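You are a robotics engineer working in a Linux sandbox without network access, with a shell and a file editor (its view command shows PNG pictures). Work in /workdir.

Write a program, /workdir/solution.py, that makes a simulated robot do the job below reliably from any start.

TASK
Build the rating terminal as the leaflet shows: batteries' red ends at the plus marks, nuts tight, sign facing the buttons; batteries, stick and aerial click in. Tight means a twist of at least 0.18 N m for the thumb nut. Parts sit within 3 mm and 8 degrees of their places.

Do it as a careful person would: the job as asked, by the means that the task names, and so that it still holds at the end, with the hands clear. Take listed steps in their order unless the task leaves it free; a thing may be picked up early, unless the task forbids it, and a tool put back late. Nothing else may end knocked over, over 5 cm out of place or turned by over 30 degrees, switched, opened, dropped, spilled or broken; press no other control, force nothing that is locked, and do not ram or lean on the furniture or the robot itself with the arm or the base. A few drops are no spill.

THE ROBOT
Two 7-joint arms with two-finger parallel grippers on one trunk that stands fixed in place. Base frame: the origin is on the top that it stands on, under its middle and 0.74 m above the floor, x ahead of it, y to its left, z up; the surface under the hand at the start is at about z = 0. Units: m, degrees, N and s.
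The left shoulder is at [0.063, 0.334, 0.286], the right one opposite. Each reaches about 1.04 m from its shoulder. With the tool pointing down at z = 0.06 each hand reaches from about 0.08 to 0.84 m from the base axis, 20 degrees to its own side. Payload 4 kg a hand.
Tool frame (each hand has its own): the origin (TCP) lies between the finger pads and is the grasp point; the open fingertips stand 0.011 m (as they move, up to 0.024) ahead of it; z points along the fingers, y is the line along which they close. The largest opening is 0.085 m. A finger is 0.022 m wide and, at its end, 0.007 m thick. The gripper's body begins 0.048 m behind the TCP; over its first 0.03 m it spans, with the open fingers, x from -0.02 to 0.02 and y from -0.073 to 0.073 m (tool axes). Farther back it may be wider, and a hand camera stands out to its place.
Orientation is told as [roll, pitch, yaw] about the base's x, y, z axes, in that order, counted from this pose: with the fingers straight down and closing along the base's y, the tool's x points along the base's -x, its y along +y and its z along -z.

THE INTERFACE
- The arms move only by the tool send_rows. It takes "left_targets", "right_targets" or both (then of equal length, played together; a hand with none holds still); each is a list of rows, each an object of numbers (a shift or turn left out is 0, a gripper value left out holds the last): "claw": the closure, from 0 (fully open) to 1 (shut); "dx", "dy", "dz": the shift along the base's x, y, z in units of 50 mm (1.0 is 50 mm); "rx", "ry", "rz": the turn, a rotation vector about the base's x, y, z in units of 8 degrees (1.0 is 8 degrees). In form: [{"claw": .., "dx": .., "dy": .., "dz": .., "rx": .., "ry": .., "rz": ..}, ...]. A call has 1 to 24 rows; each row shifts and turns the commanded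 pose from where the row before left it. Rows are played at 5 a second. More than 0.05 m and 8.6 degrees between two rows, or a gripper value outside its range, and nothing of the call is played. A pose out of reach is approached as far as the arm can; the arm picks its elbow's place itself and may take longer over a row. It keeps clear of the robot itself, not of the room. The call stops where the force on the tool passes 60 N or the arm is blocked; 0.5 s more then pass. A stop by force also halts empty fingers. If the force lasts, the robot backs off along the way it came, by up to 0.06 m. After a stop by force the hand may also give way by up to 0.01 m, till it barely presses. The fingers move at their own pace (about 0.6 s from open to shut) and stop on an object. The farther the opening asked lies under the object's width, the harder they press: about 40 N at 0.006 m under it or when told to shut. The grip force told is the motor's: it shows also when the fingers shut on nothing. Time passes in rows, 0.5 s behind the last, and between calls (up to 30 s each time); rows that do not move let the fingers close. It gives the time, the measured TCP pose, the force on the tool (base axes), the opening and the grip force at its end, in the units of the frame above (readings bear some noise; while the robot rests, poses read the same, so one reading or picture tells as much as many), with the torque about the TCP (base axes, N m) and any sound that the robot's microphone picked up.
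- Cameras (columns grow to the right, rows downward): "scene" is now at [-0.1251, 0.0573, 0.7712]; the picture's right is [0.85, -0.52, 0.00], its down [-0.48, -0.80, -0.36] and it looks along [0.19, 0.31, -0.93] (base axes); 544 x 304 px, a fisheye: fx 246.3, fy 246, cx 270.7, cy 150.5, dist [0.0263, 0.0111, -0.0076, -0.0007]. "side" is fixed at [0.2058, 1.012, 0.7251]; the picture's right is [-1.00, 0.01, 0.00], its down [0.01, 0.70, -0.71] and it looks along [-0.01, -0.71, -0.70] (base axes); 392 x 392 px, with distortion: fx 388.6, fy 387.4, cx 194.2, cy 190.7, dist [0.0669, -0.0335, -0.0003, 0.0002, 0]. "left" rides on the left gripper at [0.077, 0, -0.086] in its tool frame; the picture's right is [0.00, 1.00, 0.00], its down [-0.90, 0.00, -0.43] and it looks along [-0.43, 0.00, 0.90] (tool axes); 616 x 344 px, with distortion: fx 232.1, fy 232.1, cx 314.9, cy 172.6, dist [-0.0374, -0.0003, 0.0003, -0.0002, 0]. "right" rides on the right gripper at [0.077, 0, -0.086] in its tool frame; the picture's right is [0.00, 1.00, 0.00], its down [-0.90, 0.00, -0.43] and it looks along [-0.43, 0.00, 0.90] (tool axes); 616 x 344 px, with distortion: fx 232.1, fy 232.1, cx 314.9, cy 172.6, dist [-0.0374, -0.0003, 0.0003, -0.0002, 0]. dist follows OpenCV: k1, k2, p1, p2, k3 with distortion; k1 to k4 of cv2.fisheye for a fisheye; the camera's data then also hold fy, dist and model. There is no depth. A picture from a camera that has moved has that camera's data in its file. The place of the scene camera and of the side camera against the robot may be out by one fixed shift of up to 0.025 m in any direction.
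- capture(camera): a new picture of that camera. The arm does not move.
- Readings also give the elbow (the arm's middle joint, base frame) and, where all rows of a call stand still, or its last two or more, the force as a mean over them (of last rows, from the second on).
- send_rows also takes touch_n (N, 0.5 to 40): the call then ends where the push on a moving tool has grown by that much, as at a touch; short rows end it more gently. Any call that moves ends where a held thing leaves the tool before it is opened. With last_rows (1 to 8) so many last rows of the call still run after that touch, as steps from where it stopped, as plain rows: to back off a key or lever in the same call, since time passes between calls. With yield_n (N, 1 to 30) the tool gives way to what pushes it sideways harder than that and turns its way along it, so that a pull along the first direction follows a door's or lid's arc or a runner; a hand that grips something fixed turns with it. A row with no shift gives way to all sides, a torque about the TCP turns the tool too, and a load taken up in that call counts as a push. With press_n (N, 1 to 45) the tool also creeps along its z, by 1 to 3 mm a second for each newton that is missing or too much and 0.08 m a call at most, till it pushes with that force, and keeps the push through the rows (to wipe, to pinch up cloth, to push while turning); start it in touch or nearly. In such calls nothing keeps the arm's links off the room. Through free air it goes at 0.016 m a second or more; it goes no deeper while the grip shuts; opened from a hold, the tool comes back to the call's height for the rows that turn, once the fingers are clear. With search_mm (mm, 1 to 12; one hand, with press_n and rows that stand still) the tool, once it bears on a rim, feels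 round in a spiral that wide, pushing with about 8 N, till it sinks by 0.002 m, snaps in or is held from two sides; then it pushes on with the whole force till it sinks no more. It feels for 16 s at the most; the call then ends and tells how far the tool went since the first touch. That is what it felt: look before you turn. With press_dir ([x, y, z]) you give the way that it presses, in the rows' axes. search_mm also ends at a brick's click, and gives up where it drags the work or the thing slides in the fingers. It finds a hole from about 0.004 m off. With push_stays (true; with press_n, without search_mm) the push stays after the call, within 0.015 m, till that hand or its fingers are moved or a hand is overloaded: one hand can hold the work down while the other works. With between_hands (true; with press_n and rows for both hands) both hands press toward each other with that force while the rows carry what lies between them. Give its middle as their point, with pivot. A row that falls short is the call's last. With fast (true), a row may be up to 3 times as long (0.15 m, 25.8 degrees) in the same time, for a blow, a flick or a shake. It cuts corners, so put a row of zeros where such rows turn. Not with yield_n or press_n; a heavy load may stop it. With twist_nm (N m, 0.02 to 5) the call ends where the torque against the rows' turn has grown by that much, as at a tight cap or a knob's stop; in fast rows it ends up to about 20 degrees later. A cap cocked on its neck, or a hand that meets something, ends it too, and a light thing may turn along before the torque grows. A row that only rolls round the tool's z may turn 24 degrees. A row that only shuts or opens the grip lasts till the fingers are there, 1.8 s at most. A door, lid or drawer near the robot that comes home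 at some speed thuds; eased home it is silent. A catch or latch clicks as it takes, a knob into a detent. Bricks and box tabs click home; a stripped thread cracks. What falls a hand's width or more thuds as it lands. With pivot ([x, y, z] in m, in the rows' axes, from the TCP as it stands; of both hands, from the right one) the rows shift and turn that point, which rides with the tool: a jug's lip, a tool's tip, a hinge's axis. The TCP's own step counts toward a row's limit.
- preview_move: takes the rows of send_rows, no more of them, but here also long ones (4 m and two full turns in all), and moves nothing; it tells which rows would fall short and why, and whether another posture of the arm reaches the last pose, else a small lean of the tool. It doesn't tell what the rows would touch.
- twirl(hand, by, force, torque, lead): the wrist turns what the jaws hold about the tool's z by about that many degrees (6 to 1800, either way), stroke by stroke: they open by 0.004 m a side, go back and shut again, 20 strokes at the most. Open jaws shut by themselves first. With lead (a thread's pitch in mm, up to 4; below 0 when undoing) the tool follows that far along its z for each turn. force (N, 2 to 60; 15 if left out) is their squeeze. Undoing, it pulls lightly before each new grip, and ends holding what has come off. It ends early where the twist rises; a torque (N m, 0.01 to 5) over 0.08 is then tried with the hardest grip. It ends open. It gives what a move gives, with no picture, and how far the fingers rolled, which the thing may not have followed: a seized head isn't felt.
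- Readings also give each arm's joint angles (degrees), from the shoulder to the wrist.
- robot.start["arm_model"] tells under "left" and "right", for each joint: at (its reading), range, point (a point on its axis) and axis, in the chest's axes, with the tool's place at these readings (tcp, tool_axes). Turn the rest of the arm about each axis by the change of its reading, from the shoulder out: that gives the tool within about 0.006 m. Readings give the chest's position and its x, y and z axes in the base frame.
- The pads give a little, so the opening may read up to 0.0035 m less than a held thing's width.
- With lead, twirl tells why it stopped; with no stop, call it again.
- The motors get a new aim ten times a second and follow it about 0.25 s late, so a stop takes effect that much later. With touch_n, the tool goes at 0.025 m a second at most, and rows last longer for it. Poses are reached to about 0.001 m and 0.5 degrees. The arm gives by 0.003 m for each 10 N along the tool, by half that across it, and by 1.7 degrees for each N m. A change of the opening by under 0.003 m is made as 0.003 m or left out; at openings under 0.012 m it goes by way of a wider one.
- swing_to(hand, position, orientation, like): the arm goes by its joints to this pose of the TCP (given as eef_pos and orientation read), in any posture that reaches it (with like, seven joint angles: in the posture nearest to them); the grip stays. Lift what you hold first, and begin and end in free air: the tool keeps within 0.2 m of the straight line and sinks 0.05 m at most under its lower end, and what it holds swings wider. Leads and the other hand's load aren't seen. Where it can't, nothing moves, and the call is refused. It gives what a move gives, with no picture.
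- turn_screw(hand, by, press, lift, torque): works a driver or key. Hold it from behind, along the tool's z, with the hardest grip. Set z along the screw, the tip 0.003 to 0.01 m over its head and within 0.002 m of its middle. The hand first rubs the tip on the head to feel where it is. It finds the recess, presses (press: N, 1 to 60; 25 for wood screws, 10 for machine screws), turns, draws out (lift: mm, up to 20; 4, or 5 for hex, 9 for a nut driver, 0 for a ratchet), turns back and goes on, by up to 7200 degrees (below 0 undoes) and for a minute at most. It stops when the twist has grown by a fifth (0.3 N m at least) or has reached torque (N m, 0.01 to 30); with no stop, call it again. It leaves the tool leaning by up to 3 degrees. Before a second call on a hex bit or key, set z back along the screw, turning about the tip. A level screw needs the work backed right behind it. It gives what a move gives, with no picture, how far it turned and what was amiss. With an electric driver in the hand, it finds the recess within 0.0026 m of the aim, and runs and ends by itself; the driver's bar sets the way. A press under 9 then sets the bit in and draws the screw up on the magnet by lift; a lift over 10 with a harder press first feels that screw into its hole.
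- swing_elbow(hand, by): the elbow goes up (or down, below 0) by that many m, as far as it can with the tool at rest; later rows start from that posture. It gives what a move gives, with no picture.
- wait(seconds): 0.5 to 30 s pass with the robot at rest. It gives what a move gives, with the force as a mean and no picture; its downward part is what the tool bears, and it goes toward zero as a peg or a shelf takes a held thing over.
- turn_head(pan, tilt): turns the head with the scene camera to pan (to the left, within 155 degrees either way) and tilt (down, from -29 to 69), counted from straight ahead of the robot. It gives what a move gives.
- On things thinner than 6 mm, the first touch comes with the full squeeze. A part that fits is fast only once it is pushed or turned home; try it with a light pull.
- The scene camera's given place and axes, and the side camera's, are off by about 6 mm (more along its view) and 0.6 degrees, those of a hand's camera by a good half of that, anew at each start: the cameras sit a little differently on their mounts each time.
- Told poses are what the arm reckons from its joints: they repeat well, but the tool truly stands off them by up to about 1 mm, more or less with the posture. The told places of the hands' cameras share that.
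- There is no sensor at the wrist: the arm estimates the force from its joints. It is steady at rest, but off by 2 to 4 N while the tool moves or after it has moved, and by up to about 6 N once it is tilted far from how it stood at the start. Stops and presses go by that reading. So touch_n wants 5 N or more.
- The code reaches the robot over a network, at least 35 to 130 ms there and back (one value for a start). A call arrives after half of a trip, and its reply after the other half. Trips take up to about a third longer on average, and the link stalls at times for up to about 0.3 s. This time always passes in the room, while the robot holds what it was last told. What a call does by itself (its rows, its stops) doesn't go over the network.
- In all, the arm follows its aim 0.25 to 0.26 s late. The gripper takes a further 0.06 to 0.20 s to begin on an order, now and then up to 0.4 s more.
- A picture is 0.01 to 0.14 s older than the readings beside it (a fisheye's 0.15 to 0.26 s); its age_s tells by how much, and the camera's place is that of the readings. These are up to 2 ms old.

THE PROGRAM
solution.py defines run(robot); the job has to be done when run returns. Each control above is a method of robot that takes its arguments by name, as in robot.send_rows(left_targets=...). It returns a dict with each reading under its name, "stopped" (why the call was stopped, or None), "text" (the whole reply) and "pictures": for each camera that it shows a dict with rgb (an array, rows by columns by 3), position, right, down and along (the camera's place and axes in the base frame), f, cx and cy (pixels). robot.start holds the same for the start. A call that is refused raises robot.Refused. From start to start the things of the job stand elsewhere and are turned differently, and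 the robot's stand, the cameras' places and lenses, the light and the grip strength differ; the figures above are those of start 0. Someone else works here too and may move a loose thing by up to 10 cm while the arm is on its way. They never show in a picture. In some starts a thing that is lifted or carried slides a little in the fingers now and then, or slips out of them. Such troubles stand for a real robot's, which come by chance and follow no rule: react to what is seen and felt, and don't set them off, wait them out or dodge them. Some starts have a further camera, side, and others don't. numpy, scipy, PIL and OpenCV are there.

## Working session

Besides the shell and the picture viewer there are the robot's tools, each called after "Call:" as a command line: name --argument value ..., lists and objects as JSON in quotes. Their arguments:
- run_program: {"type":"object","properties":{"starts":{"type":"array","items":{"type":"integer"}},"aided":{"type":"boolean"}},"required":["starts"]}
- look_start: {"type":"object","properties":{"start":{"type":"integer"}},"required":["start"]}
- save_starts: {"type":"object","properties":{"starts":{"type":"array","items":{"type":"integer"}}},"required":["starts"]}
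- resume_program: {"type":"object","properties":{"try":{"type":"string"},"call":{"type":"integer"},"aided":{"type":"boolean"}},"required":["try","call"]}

Start 0 reads:
time: 0.0
left_eef_pos: [0.4352, 0.3952, 0.3459]
left_orientation: [0.0, -0.1, 0.0]
left_wrist_force: [0.0, 0.0, 0.0]
left_torque: [0.0, 0.0, 0.0]
left_grip_width: 0.0852
left_grasp_force: 0.0
left_joint angles: [33.6, 12.2, 54.9, 90.3, -10.1, 82.6, -158.0]
left_elbow: [0.1431, 0.285, 0.696]
right_eef_pos: [0.3751, -0.0202, 0.3023]
right_orientation: [0.0, 0.1, 0.0]
right_wrist_force: [0.0, 0.0, 0.0]
right_torque: [0.0, 0.0, 0.0]
right_grip_width: 0.0852
right_grasp_force: 0.0
right_joint angles: [41.1, 19.1, -4.5, 84.3, 1.4, 76.8, 134.4]
right_elbow: [0.1671, -0.2442, 0.6839]
chest position: [0.0001, -0.0, 0.2858]
chest axes: [[1.0, 0.0004, 0.0], [-0.0004, 1.0, 0.0], [0.0, 0.0, 1.0]]
head pan, tilt: [58.6, 68.8]
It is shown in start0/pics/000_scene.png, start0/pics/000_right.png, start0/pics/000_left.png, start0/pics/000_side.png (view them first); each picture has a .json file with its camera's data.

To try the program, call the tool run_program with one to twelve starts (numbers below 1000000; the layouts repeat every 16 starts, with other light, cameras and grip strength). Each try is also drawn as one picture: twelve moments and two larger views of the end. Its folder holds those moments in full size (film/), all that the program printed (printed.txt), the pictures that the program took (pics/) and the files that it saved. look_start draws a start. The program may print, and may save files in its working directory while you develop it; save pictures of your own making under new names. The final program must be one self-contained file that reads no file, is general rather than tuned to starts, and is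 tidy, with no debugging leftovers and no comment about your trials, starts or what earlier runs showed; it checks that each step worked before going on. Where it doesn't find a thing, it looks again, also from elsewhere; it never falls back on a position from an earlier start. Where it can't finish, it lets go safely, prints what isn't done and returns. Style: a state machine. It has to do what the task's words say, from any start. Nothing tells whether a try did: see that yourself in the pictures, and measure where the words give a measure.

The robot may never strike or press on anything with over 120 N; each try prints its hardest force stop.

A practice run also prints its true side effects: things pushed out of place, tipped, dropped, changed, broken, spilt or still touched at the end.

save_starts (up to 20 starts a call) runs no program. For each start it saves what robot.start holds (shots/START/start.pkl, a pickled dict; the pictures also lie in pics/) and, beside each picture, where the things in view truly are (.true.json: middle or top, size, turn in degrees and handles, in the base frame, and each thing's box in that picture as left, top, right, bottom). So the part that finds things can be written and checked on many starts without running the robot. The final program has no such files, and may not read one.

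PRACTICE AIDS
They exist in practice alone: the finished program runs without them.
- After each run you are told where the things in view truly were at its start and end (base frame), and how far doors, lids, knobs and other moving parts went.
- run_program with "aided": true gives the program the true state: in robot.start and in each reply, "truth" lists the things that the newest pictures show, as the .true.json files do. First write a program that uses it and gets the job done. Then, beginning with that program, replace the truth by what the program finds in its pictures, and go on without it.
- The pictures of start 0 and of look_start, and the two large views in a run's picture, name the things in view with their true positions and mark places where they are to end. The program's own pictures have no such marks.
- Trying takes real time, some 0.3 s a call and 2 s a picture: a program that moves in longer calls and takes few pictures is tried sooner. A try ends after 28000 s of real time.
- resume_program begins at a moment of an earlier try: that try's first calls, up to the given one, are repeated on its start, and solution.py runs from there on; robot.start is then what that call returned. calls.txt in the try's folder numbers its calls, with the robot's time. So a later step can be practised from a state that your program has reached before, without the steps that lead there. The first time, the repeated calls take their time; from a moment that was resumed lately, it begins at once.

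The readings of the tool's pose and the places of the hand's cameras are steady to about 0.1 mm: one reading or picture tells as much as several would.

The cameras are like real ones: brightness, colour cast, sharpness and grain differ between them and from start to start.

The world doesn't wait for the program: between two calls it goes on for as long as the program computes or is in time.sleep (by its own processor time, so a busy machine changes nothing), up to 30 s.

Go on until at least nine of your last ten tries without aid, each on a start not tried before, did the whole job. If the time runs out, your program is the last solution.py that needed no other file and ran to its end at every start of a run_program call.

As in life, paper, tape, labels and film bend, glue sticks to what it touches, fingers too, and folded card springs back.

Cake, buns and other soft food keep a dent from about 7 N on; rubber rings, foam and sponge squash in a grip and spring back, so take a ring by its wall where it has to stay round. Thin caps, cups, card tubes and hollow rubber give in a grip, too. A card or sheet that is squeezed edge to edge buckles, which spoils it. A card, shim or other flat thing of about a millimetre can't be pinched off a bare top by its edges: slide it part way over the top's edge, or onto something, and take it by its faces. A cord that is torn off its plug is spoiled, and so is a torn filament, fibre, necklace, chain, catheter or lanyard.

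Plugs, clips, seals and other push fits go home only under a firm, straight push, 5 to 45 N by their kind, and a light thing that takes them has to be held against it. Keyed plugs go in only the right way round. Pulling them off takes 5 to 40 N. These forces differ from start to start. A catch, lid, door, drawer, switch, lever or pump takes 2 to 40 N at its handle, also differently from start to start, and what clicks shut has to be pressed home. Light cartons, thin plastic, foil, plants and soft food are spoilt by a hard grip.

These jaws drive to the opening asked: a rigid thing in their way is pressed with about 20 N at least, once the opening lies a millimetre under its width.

```bash
cd /workdir; ls -laR . | head -50; nproc; free -g; python3 -c "import sys, numpy, scipy, cv2, PIL; print(sys.version, numpy.__version__, scipy.__version__, cv2.__version__, PIL.__version__)"
```

```text
.:
total 16
drwxr-xr-x  4 agent agent 4096 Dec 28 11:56 .
drwxr-xr-x 22 root  root  4096 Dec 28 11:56 ..
drwxr-xr-x  2 agent agent 4096 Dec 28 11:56 pics
drwxr-xr-x  3 agent agent 4096 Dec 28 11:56 start0

./pics:
total 8
drwxr-xr-x 2 agent agent 4096 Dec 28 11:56 .
drwxr-xr-x 4 agent agent 4096 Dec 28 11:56 ..

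./start0:
total 12
drwxr-xr-x 3 agent agent 4096 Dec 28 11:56 .
drwxr-xr-x 4 agent agent 4096 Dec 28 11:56 ..
drwxr-xr-x 2 agent agent 4096 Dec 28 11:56 pics

./start0/pics:
total 1180
drwxr-xr-x 2 agent agent   4096 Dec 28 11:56 .
drwxr-xr-x 3 agent agent   4096 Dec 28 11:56 ..
-rw-r--r-- 1 agent agent    268 Jan  1  1970 000_left.json
-rw-r--r-- 1 agent agent 286930 Jan  1  1970 000_left.png
-rw-r--r-- 1 agent agent    271 Jan  1  1970 000_right.json
-rw-r--r-- 1 agent agent 310202 Jan  1  1970 000_right.png
-rw-r--r-- 1 agent agent    273 Jan  1  1970 000_scene.json
-rw-r--r-- 1 agent agent 312594 Jan  1  1970 000_scene.png
-rw-r--r-- 1 agent agent    272 Jan  1  1970 000_side.json
-rw-r--r-- 1 agent agent 264482 Jan  1  1970 000_side.png
2
               total        used        free      shared  buff/cache   available
Mem:               3           0           3           0           0           3
Swap:              0           0           0
3.13.15 (main, Aug  5 2026, 12:25:43) [GCC 15.3.0] 2.3.5 1.16.1 4.12.0 12.3.0
```

View /workdir/start0/pics/000_scene.png

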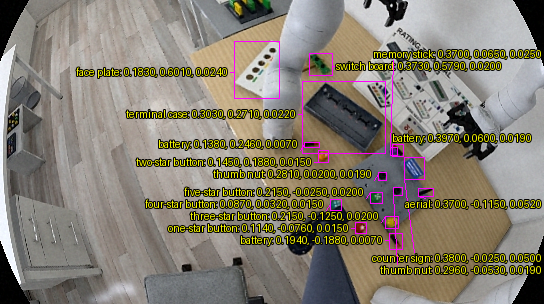

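View /workdir/start0/pics/000_right.png

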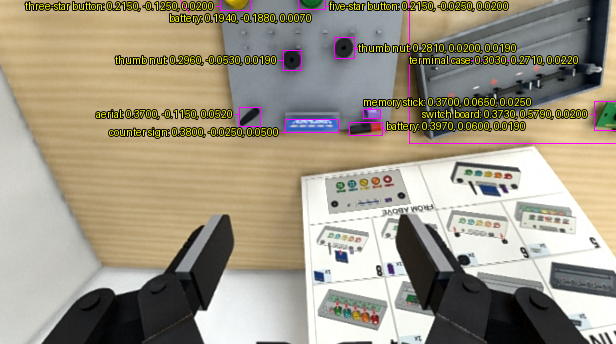

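View /workdir/start0/pics/000_left.png

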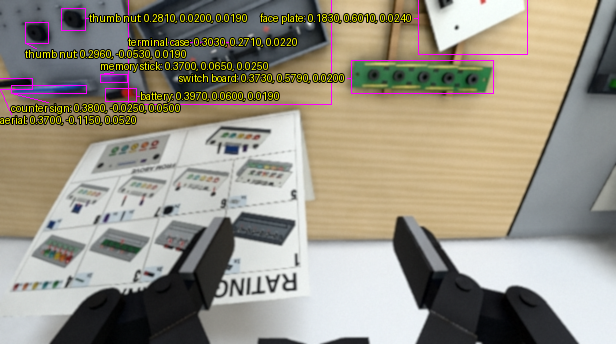

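View /workdir/start0/pics/000_side.png

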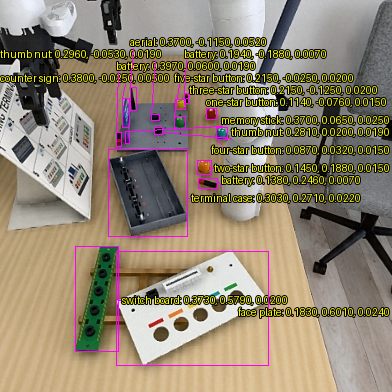

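Call:
save_starts --starts '[0,1,2,3,4,5,6,7,8,9,10,11,12,13,14,15]'

```text
shots/0: start.pkl, pics/000_scene.true.json, pics/000_right.true.json, pics/000_left.true.json, pics/000_side.true.json
shots/1: start.pkl, pics/000_scene.true.json, pics/000_right.true.json, pics/000_left.true.json, pics/000_side.true.json
shots/2: start.pkl, pics/000_scene.true.json, pics/000_right.true.json, pics/000_left.true.json, pics/000_side.true.json
shots/3: start.pkl, pics/000_scene.true.json, pics/000_right.true.json, pics/000_left.true.json, pics/000_side.true.json
shots/4: start.pkl, pics/000_scene.true.json, pics/000_right.true.json, pics/000_left.true.json, pics/000_side.true.json
shots/5: start.pkl, pics/000_scene.true.json, pics/000_right.true.json, pics/000_left.true.json, pics/000_side.true.json
shots/6: start.pkl, pics/000_scene.true.json, pics/000_right.true.json, pics/000_left.true.json, pics/000_side.true.json
shots/7: start.pkl, pics/000_scene.true.json, pics/000_right.true.json, pics/000_left.true.json, pics/000_side.true.json
shots/8: start.pkl, pics/000_scene.true.json, pics/000_right.true.json, pics/000_left.true.json, pics/000_side.true.json
shots/9: start.pkl, pics/000_scene.true.json, pics/000_right.true.json, pics/000_left.true.json, pics/000_side.true.json
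shots/10: start.pkl, pics/000_scene.true.json, pics/000_right.true.json, pics/000_left.true.json, pics/000_side.true.json
shots/11: start.pkl, pics/000_scene.true.json, pics/000_right.true.json, pics/000_left.true.json, pics/000_side.true.json
shots/12: start.pkl, pics/000_scene.true.json, pics/000_right.true.json, pics/000_left.true.json, pics/000_side.true.json
shots/13: start.pkl, pics/000_scene.true.json, pics/000_right.true.json, pics/000_left.true.json, pics/000_side.true.json
shots/14: start.pkl, pics/000_scene.true.json, pics/000_right.true.json, pics/000_left.true.json, pics/000_side.true.json
shots/15: start.pkl, pics/000_scene.true.json, pics/000_right.true.json, pics/000_left.true.json, pics/000_side.true.json
```

```bash
cd /workdir; cat start0/pics/*.json; echo; ls -R shots | head -40
```

```text
{"position": [0.3581, 0.3944, 0.4307], "right": [0.0, 1.0, -0.0002], "down": [0.902, 0.0, 0.4318], "along": [0.4318, -0.0001, -0.902], "f": 232.1, "cx": 314.9, "cy": 172.6, "fy": 232.1, "dist": [-0.0374, -0.0003, 0.0003, -0.0002, 0], "model": "radial", "age_s": 0.022}{"position": [0.2983, -0.0207, 0.388], "right": [-0.0001, 1.0, 0.0004], "down": [0.9041, 0.0, 0.4274], "along": [0.4274, 0.0004, -0.9041], "f": 232.1, "cx": 314.9, "cy": 172.6, "fy": 232.1, "dist": [-0.0374, -0.0003, 0.0003, -0.0002, 0], "model": "radial", "age_s": 0.04}{"position": [-0.1251, 0.0573, 0.7712], "right": [0.854, -0.5202, 0.0], "down": [-0.4849, -0.796, -0.3624], "along": [0.1885, 0.3095, -0.932], "f": 246.3, "cx": 270.7, "cy": 150.5, "fy": 246.0, "dist": [0.0263, 0.0111, -0.0076, -0.0007], "model": "fisheye", "age_s": 0.204}{"position": [0.2058, 1.012, 0.7251], "right": [-0.9999, 0.0117, 0.0], "down": [0.0082, 0.7041, -0.71], "along": [-0.0083, -0.71, -0.7042], "f": 388.6, "cx": 194.2,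 "cy": 190.7, "fy": 387.4, "dist": [0.0669, -0.0335, -0.0003, 0.0002, 0], "model": "radial", "age_s": 0.032}
shots:
0
1
10
11
12
13
14
15
2
3
4
5
6
7
8
9

shots/0:
pics
start.pkl

shots/0/pics:
000_left.json
000_left.png
000_left.true.json
000_right.json
000_right.png
000_right.true.json
000_scene.json
000_scene.png
000_scene.true.json
000_side.json
000_side.png
000_side.true.json

shots/1:
pics
start.pkl
```

```bash
cd /workdir; for c in scene right left side; do echo == $c; cat shots/0/pics/000_$c.true.json; echo; done; python3 - <<'E'
import pickle
d=pickle.load(open('shots/0/start.pkl','rb'))
for k,v in d.items():
    if k=='pictures':
        for c,p in v.items(): print(c,{kk:(vv if kk!='rgb' else vv.shape) for kk,vv in p.items()})
    else: print(k,':',v)
E
```

```text
== scene
{"time_s": 0.0, "things": [{"name": "terminal case", "centre": [0.303, 0.271, 0.022], "size": [0.27, 0.14, 0.044], "yaw": -71.0, "tilt": 0, "foot_top_z": [0.0, 0.044], "box": [302, 81, 385, 153]}, {"name": "switch board", "centre": [0.373, 0.579, 0.02], "size": [0.236, 0.042, 0.012], "yaw": -92.0, "tilt": 0, "foot_top_z": [0.014, 0.026], "box": [309, 53, 332, 75]}, {"name": "face plate", "centre": [0.183, 0.601, 0.024], "size": [0.27, 0.14, 0.02], "yaw": -153.0, "tilt": 0, "foot_top_z": [0.014, 0.034], "box": [234, 41, 279, 98]}, {"name": "one-star button", "centre": [0.114, -0.076, 0.015], "size": [0.035, 0.035, 0.03], "yaw": -27.0, "tilt": 0, "foot_top_z": [0.0, 0.031], "box": [355, 222, 366, 233]}, {"name": "two-star button", "centre": [0.145, 0.188, 0.015], "size": [0.035, 0.035, 0.03], "yaw": 175.0, "tilt": 0, "foot_top_z": [0.0, 0.031], "box": [318, 150, 328, 162]}, {"name": "three-star button", "centre": [0.215, -0.125, 0.02], "size": [0.035, 0.035, 0.03], "yaw": -90.0, "tilt": 0, "foot_top_z":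 [0.005, 0.036], "box": [385, 216, 398, 228]}, {"name": "four-star button", "centre": [0.087, 0.032, 0.015], "size": [0.035, 0.035, 0.03], "yaw": 72.0, "tilt": 0, "foot_top_z": [0.0, 0.031], "box": [330, 199, 341, 210]}, {"name": "five-star button", "centre": [0.215, -0.025, 0.02], "size": [0.035, 0.035, 0.03], "yaw": -90.0, "tilt": 0, "foot_top_z": [0.005, 0.036], "box": [370, 192, 382, 203]}, {"name": "counter sign", "centre": [0.38, -0.025, 0.05], "size": [0.07, 0.004, 0.075], "yaw": -90.0, "tilt": 0, "foot_top_z": [0.012, 0.087], "box": [404, 157, 424, 179]}, {"name": "battery", "centre": [0.138, 0.246, 0.007], "size": [0.049, 0.014, 0.014], "yaw": -24.0, "tilt": 100, "foot_top_z": [-0.001, 0.015], "box": [304, 142, 319, 147]}, {"name": "battery", "centre": [0.397, 0.06, 0.019], "size": [0.049, 0.014, 0.014], "yaw": 98.0, "tilt": 0, "foot_top_z": [0.012, 0.026], "box": [392, 144, 403, 156]}, {"name": "battery", "centre": [0.194, -0.188, 0.007], "size": [0.049, 0.014, 0.014], "yaw": -90.0, "tilt": 0, "foot_top_z": [0.0, 0.014], "box": [389, 233, 402, 249]}, {"name": "thumb nut", "centre": [0.281, 0.02, 0.019], "size": [0.026, 0.026, 0.014], "yaw": -9.0, "tilt": 3, "foot_top_z": [0.011, 0.027], "box": [378, 172, 386, 180]}, {"name": "thumb nut", "centre": [0.296, -0.053, 0.019], "size": [0.026, 0.026, 0.014], "yaw": -127.0, "tilt": 0, "foot_top_z": [0.012, 0.026], "box": [393, 187, 402, 195]}, {"name": "memory stick", "centre": [0.37, 0.065, 0.025], "size": [0.018, 0.009, 0.042], "yaw": -90.0, "tilt": 0, "foot_top_z": [0.004, 0.046], "box": [390, 147, 397, 155]}, {"name": "aerial", "centre": [0.37, -0.115, 0.052], "size": [0.013, 0.013, 0.08], "yaw": -90.0, "tilt": 0, "foot_top_z": [0.012, 0.092], "box": [418, 188, 433, 196]}]}
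== right
{"time_s": 0.0, "things": [{"name": "terminal case", "centre": [0.303, 0.271, 0.022], "size": [0.27, 0.14, 0.044], "yaw": -71.0, "tilt": 0, "foot_top_z": [0.0, 0.044], "box": [409, -22, 622, 143]}, {"name": "switch board", "centre": [0.373, 0.579, 0.02], "size": [0.236, 0.042, 0.012], "yaw": -92.0, "tilt": 0, "foot_top_z": [0.014, 0.026], "box": [594, 101, 640, 130]}, {"name": "face plate", "centre": [0.183, 0.601, 0.024], "size": [0.27, 0.14, 0.02], "yaw": -153.0, "tilt": 0, "foot_top_z": [0.014, 0.034]}, {"name": "one-star button", "centre": [0.114, -0.076, 0.015], "size": [0.035, 0.035, 0.03], "yaw": -27.0, "tilt": 0, "foot_top_z": [0.0, 0.031]}, {"name": "two-star button", "centre": [0.145, 0.188, 0.015], "size": [0.035, 0.035, 0.03], "yaw": 175.0, "tilt": 0, "foot_top_z": [0.0, 0.031]}, {"name": "three-star button", "centre": [0.215, -0.125, 0.02], "size": [0.035, 0.035, 0.03], "yaw": -90.0, "tilt": 0, "foot_top_z": [0.005, 0.036], "box": [220, -22, 250, 10]}, {"name": "four-star button", "centre": [0.087, 0.032, 0.015], "size": [0.035, 0.035, 0.03], "yaw": 72.0, "tilt": 0, "foot_top_z": [0.0, 0.031]}, {"name": "five-star button", "centre": [0.215, -0.025, 0.02], "size": [0.035, 0.035, 0.03], "yaw": -90.0, "tilt": 0, "foot_top_z": [0.005, 0.036], "box": [298, -23, 325, 9]}, {"name": "counter sign", "centre": [0.38, -0.025, 0.05], "size": [0.07, 0.004, 0.075], "yaw": -90.0, "tilt": 0, "foot_top_z": [0.012, 0.087], "box": [285, 119, 338, 132]}, {"name": "battery", "centre": [0.138, 0.246, 0.007], "size": [0.049, 0.014, 0.014], "yaw": -24.0, "tilt": 100, "foot_top_z": [-0.001, 0.015]}, {"name": "battery", "centre": [0.397, 0.06, 0.019], "size": [0.049, 0.014, 0.014], "yaw": 98.0, "tilt": 0, "foot_top_z": [0.012, 0.026], "box": [349, 122, 382, 135]}, {"name": "battery",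 "centre": [0.194, -0.188, 0.007], "size": [0.049, 0.014, 0.014], "yaw": -90.0, "tilt": 0, "foot_top_z": [0.0, 0.014], "box": [169, -21, 209, -14]}, {"name": "thumb nut", "centre": [0.281, 0.02, 0.019], "size": [0.026, 0.026, 0.014], "yaw": -9.0, "tilt": 3, "foot_top_z": [0.011, 0.027], "box": [334, 37, 354, 58]}, {"name": "thumb nut", "centre": [0.296, -0.053, 0.019], "size": [0.026, 0.026, 0.014], "yaw": -127.0, "tilt": 0, "foot_top_z": [0.012, 0.026], "box": [283, 50, 301, 70]}, {"name": "memory stick", "centre": [0.37, 0.065, 0.025], "size": [0.018, 0.009, 0.042], "yaw": -90.0, "tilt": 0, "foot_top_z": [0.004, 0.046], "box": [363, 109, 380, 118]}, {"name": "aerial", "centre": [0.37, -0.115, 0.052], "size": [0.013, 0.013, 0.08], "yaw": -90.0, "tilt": 0, "foot_top_z": [0.012, 0.092], "box": [239, 107, 260, 126]}]}
== left
{"time_s": 0.0, "things": [{"name": "terminal case", "centre": [0.303, 0.271, 0.022], "size": [0.27, 0.14, 0.044], "yaw": -71.0, "tilt": 0, "foot_top_z": [0.0, 0.044], "box": [128, -23, 331, 104]}, {"name": "switch board", "centre": [0.373, 0.579, 0.02], "size": [0.236, 0.042, 0.012], "yaw": -92.0, "tilt": 0, "foot_top_z": [0.014, 0.026], "box": [351, 60, 493, 93]}, {"name": "face plate", "centre": [0.183, 0.601, 0.024], "size": [0.27, 0.14, 0.02], "yaw": -153.0, "tilt": 0, "foot_top_z": [0.014, 0.034], "box": [418, -21, 527, 54]}, {"name": "one-star button", "centre": [0.114, -0.076, 0.015], "size": [0.035, 0.035, 0.03], "yaw": -27.0, "tilt": 0, "foot_top_z": [0.0, 0.031]}, {"name": "two-star button", "centre": [0.145, 0.188, 0.015], "size": [0.035, 0.035, 0.03], "yaw": 175.0, "tilt": 0, "foot_top_z": [0.0, 0.031]}, {"name": "three-star button", "centre": [0.215, -0.125, 0.02], "size": [0.035, 0.035, 0.03], "yaw": -90.0, "tilt": 0, "foot_top_z": [0.005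, 0.036]}, {"name": "four-star button", "centre": [0.087, 0.032, 0.015], "size": [0.035, 0.035, 0.03], "yaw": 72.0, "tilt": 0, "foot_top_z": [0.0, 0.031]}, {"name": "five-star button", "centre": [0.215, -0.025, 0.02], "size": [0.035, 0.035, 0.03], "yaw": -90.0, "tilt": 0, "foot_top_z": [0.005, 0.036]}, {"name": "counter sign", "centre": [0.38, -0.025, 0.05], "size": [0.07, 0.004, 0.075], "yaw": -90.0, "tilt": 0, "foot_top_z": [0.012, 0.087], "box": [11, 85, 86, 93]}, {"name": "battery", "centre": [0.138, 0.246, 0.007], "size": [0.049, 0.014, 0.014], "yaw": -24.0, "tilt": 100, "foot_top_z": [-0.001, 0.015]}, {"name": "battery", "centre": [0.397, 0.06, 0.019], "size": [0.049, 0.014, 0.014], "yaw": 98.0, "tilt": 0, "foot_top_z": [0.012, 0.026], "box": [105, 88, 136, 101]}, {"name": "battery", "centre": [0.194, -0.188, 0.007], "size": [0.049, 0.014, 0.014], "yaw": -90.0, "tilt": 0, "foot_top_z": [0.0, 0.014]}, {"name": "thumb nut", "centre": [0.281, 0.02, 0.019], "size": [0.026, 0.026, 0.014], "yaw": -9.0, "tilt": 3, "foot_top_z": [0.011, 0.027], "box": [61, 8, 85, 30]}, {"name": "thumb nut", "centre": [0.296, -0.053, 0.019], "size": [0.026, 0.026, 0.014], "yaw": -127.0, "tilt": 0, "foot_top_z": [0.012, 0.026], "box": [25, 22, 48, 43]}, {"name": "memory stick", "centre": [0.37, 0.065, 0.025], "size": [0.018, 0.009, 0.042], "yaw": -90.0, "tilt": 0, "foot_top_z": [0.004, 0.046], "box": [100, 74, 127, 82]}, {"name": "aerial", "centre": [0.37, -0.115, 0.052], "size": [0.013, 0.013, 0.08], "yaw": -90.0, "tilt": 0, "foot_top_z": [0.012, 0.092], "box": [-9, 78, 32, 89]}]}
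== side
{"time_s": 0.0, "things": [{"name": "terminal case", "centre": [0.303, 0.271, 0.022], "size": [0.27, 0.14, 0.044], "yaw": -71.0, "tilt": 0, "foot_top_z": [0.0, 0.044], "box": [108, 149, 187, 236]}, {"name": "switch board", "centre": [0.373, 0.579, 0.02], "size": [0.236, 0.042, 0.012], "yaw": -92.0, "tilt": 0, "foot_top_z": [0.014, 0.026], "box": [75, 246, 118, 351]}, {"name": "face plate", "centre": [0.183, 0.601, 0.024], "size": [0.27, 0.14, 0.02], "yaw": -153.0, "tilt": 0, "foot_top_z": [0.014, 0.034], "box": [116, 251, 268, 365]}, {"name": "one-star button", "centre": [0.114, -0.076, 0.015], "size": [0.035, 0.035, 0.03], "yaw": -27.0, "tilt": 0, "foot_top_z": [0.0, 0.031], "box": [206, 108, 216, 119]}, {"name": "two-star button", "centre": [0.145, 0.188, 0.015], "size": [0.035, 0.035, 0.03], "yaw": 175.0, "tilt": 0, "foot_top_z": [0.0, 0.031], "box": [197, 160, 211, 174]}, {"name": "three-star button", "centre": [0.215, -0.125, 0.02], "size": [0.035, 0.035, 0.03], "yaw": -90.0, "tilt": 0, "foot_top_z": [0.005, 0.036], "box": [175, 99, 185, 109]}, {"name": "four-star button", "centre": [0.087, 0.032, 0.015], "size": [0.035, 0.035, 0.03], "yaw": 72.0, "tilt": 0, "foot_top_z": [0.0, 0.031], "box": [216, 127, 227, 139]}, {"name": "five-star button", "centre": [0.215, -0.025, 0.02], "size": [0.035, 0.035, 0.03], "yaw": -90.0, "tilt": 0, "foot_top_z": [0.005, 0.036], "box": [174, 116, 185, 128]}, {"name": "counter sign", "centre": [0.38, -0.025, 0.05], "size": [0.07, 0.004, 0.075], "yaw": -90.0, "tilt": 0, "foot_top_z": [0.012, 0.087], "box": [122, 98, 129, 127]}, {"name": "battery", "centre": [0.138, 0.246, 0.007], "size": [0.049, 0.014, 0.014], "yaw": -24.0, "tilt": 100, "foot_top_z": [-0.001, 0.015], "box": [198, 178, 217, 188]}, {"name": "battery", "centre": [0.397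, 0.06, 0.019], "size": [0.049, 0.014, 0.014], "yaw": 98.0, "tilt": 0, "foot_top_z": [0.012, 0.026], "box": [116, 132, 121, 146]}, {"name": "battery", "centre": [0.194, -0.188, 0.007], "size": [0.049, 0.014, 0.014], "yaw": -90.0, "tilt": 0, "foot_top_z": [0.0, 0.014], "box": [184, 93, 188, 103]}, {"name": "thumb nut", "centre": [0.281, 0.02, 0.019], "size": [0.026, 0.026, 0.014], "yaw": -9.0, "tilt": 3, "foot_top_z": [0.011, 0.027], "box": [154, 127, 162, 134]}, {"name": "thumb nut", "centre": [0.296, -0.053, 0.019], "size": [0.026, 0.026, 0.014], "yaw": -127.0, "tilt": 0, "foot_top_z": [0.012, 0.026], "box": [151, 114, 159, 120]}, {"name": "memory stick", "centre": [0.37, 0.065, 0.025], "size": [0.018, 0.009, 0.042], "yaw": -90.0, "tilt": 0, "foot_top_z": [0.004, 0.046], "box": [125, 131, 129, 143]}, {"name": "aerial", "centre": [0.37, -0.115, 0.052], "size": [0.013, 0.013, 0.08], "yaw": -90.0, "tilt": 0, "foot_top_z": [0.012, 0.092], "box": [130, 87, 136, 110]}]}
stopped : None
text : time: 0.0
left_eef_pos: [0.4352, 0.3952, 0.3459]
left_orientation: [0.0, -0.1, 0.0]
left_wrist_force: [0.0, 0.0, 0.0]
left_torque: [0.0, 0.0, 0.0]
left_grip_width: 0.0852
left_grasp_force: 0.0
left_joint angles: [33.6, 12.2, 54.9, 90.3, -10.1, 82.6, -158.0]
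left_elbow: [0.1431, 0.285, 0.696]
right_eef_pos: [0.3751, -0.0202, 0.3023]
right_orientation: [0.0, 0.1, 0.0]
right_wrist_force: [0.0, 0.0, 0.0]
right_torque: [0.0, 0.0, 0.0]
right_grip_width: 0.0852
right_grasp_force: 0.0
right_joint angles: [41.1, 19.1, -4.5, 84.3, 1.4, 76.8, 134.4]
right_elbow: [0.1671, -0.2442, 0.6839]
chest position: [0.0001, -0.0, 0.2858]
chest axes: [[1.0, 0.0004, 0.0], [-0.0004, 1.0, 0.0], [0.0, 0.0, 1.0]]
head pan, tilt: [58.6, 68.8]
time : 0.0
left_eef_pos : [0.4352, 0.3952, 0.3459]
left_orientation : [0.0, -0.1, 0.0]
left_wrist_force : [0.0, 0.0, 0.0]
left_torque : [0.0, 0.0, 0.0]
left_grip_width : 0.0852
left_grasp_force : 0.0
left_joint angles : [33.6, 12.2, 54.9, 90.3, -10.1, 82.6, -158.0]
left_elbow : [0.1431, 0.285, 0.696]
right_eef_pos : [0.3751, -0.0202, 0.3023]
right_orientation : [0.0, 0.1, 0.0]
right_wrist_force : [0.0, 0.0, 0.0]
right_torque : [0.0, 0.0, 0.0]
right_grip_width : 0.0852
right_grasp_force : 0.0
right_joint angles : [41.1, 19.1, -4.5, 84.3, 1.4, 76.8, 134.4]
right_elbow : [0.1671, -0.2442, 0.6839]
chest position : [0.0001, -0.0, 0.2858]
chest axes : [[1.0, 0.0004, 0.0], [-0.0004, 1.0, 0.0], [0.0, 0.0, 1.0]]
head pan, tilt : [58.6, 68.8]
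scene {'position': array([-0.1251,  0.0573,  0.7712]), 'right': array([ 0.854 , -0.5202,  0.    ]), 'down': array([-0.4849, -0.796 , -0.3624]), 'along': array([ 0.1885,  0.3095, -0.932 ]), 'f': 246.3, 'cx': 270.7, 'cy': 150.5, 'fy': 246.0, 'dist': array([ 0.0263,  0.0111, -0.0076, -0.0007]), 'model': 'fisheye', 'age_s': 0.204, 'rgb': (304, 544, 3)}
right {'position': array([ 0.2983, -0.0207,  0.388 ]), 'right': array([-1.e-04,  1.e+00,  4.e-04]), 'down': array([0.9041, 0.    , 0.4274]), 'along': array([ 4.274e-01,  4.000e-04, -9.041e-01]), 'f': 232.1, 'cx': 314.9, 'cy': 172.6, 'fy': 232.1, 'dist': array([-0.0374, -0.0003,  0.0003, -0.0002,  0.    ]), 'model': 'radial', 'age_s': 0.04, 'rgb': (344, 616, 3)}
left {'position': array([0.3581, 0.3944, 0.4307]), 'right': array([ 0.e+00,  1.e+00, -2.e-04]), 'down': array([0.902 , 0.    , 0.4318]), 'along': array([ 4.318e-01, -1.000e-04, -9.020e-01]), 'f': 232.1, 'cx': 314.9, 'cy': 172.6, 'fy': 232.1, 'dist': array([-0.0374, -0.0003,  0.0003, -0.0002,  0.    ]), 'model': 'radial', 'age_s': 0.022, 'rgb': (344, 616, 3)}
side {'position': array([0.2058, 1.012 , 0.7251]), 'right': array([-0.9999,  0.0117,  0.    ]), 'down': array([ 0.0082,  0.7041, -0.71  ]), 'along': array([-0.0083, -0.71  , -0.7042]), 'f': 388.6, 'cx': 194.2, 'cy': 190.7, 'fy': 387.4, 'dist': array([ 0.0669, -0.0335, -0.0003,  0.0002,  0.    ]), 'model': 'radial', 'age_s': 0.032, 'rgb': (392, 392, 3)}
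arm_model : {'left': {'at': [33.63, 12.21, 54.92, 90.25, -10.1, 82.64, -158.02], 'range': [[-175.0, 175.0], [-126.0, 126.0], [-175.0, 175.0], [2.0, 145.0], [-175.0, 175.0], [-117.0, 117.0], [-175.0, 175.0]], 'point': [[0.06, 0.33, -0.1283], [0.063, 0.3345, 0.0], [0.1035, 0.3152, 0.2057], [0.1428, 0.2846, 0.4102], [0.3368, 0.3561, 0.3829], [0.4343, 0.3952, 0.3695], [0.4348, 0.395, 0.2021]], 'axis': [[0.0, 0.0, -1.0], [0.5538, 0.8327, 0.0], [0.176, -0.1171, 0.9774], [-0.3478, 0.9215, 0.173], [0.9201, 0.3709, -0.1258], [-0.374, 0.9274, -0.001], [0.0025, -0.0001, -1.0]], 'slides': [False, False, False, False, False, False, False], 'tcp': [0.4352, 0.395, 0.06], 'tool_axes': [[-1.0, 0.0003, -0.0025], [0.0003, 1.0, -0.0001], [0.0025, -0.0001, -1.0]]}, 'right': {'at': [41.09, 19.06, -4.47, 84.28, 1.38, 76.82, 134.37], 'range': [[-175.0, 175.0], [-126.0, 126.0], [-175.0, 175.0], [2.0, 145.0], [-175.0, 175.0], [-117.0, 117.0], [-175.0, 175.0]], 'point': [[0.06, -0.33, -0.1283], [0.0635, -0.3341, 0.0], [0.1195, -0.2937, 0.1989], [0.1667, -0.2441, 0.3979], [0.304, -0.0945, 0.3502], [0.3759, -0.0207, 0.3259], [0.3753, -0.0205, 0.1584]], 'axis': [[0.0, 0.0, 1.0], [-0.6573, 0.7537, 0.0], [-0.2461, -0.2146, -0.9452], [-0.7108, 0.703, 0.0255], [-0.6802, -0.6961, 0.2296], [-0.7149, 0.6992, 0.002], [0.0026, -0.0003, 1.0]], 'slides': [False, False, False, False, False, False, False], 'tcp': [0.375, -0.0205, 0.0164], 'tool_axes': [[-1.0, 0.0, 0.0026], [0.0, 1.0, 0.0003], [-0.0026, 0.0003, -1.0]]}}
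```

```bash
cd /workdir; mkdir -p v; python3 - <<'E'
import cv2,numpy as np,glob,os
for c,s in (('scene',3),('right',3),('left',3),('side',3)):
    im=cv2.imread(f'shots/0/pics/000_{c}.png')
    cv2.imwrite(f'v/s0_{c}.png',cv2.resize(im,None,fx=s,fy=s,interpolation=cv2.INTER_CUBIC))
ims=[]
for i in range(16):
    im=cv2.imread(f'shots/{i}/pics/000_scene.png')
    print(i,im.shape,[os.path.basename(p) for p in sorted(glob.glob(f'shots/{i}/pics/*.png'))], cv2.imread(f'shots/{i}/pics/000_left.png').shape)
E
```

```text
0 (304, 544, 3) ['000_left.png', '000_right.png', '000_scene.png', '000_side.png'] (344, 616, 3)
1 (304, 544, 3) ['000_left.png', '000_right.png', '000_scene.png', '000_side.png'] (344, 616, 3)
2 (304, 544, 3) ['000_left.png', '000_right.png', '000_scene.png', '000_side.png'] (344, 616, 3)
3 (304, 544, 3) ['000_left.png', '000_right.png', '000_scene.png', '000_side.png'] (344, 616, 3)
4 (304, 544, 3) ['000_left.png', '000_right.png', '000_scene.png', '000_side.png'] (344, 616, 3)
5 (304, 544, 3) ['000_left.png', '000_right.png', '000_scene.png', '000_side.png'] (344, 616, 3)
6 (304, 544, 3) ['000_left.png', '000_right.png', '000_scene.png', '000_side.png'] (344, 616, 3)
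7 (304, 544, 3) ['000_left.png', '000_right.png', '000_scene.png', '000_side.png'] (344, 616, 3)
8 (304, 544, 3) ['000_left.png', '000_right.png', '000_scene.png', '000_side.png'] (344, 616, 3)
9 (304, 544, 3) ['000_left.png', '000_right.png', '000_scene.png', '000_side.png'] (344, 616, 3)
10 (304, 544, 3) ['000_left.png', '000_right.png', '000_scene.png', '000_side.png'] (344, 616, 3)
11 (304, 544, 3) ['000_left.png', '000_right.png', '000_scene.png', '000_side.png'] (344, 616, 3)
12 (304, 544, 3) ['000_left.png', '000_right.png', '000_scene.png', '000_side.png'] (344, 616, 3)
13 (304, 544, 3) ['000_left.png', '000_right.png', '000_scene.png', '000_side.png'] (344, 616, 3)
14 (304, 544, 3) ['000_left.png', '000_right.png', '000_scene.png', '000_side.png'] (344, 616, 3)
15 (304, 544, 3) ['000_left.png', '000_right.png', '000_scene.png', '000_side.png'] (344, 616, 3)
```

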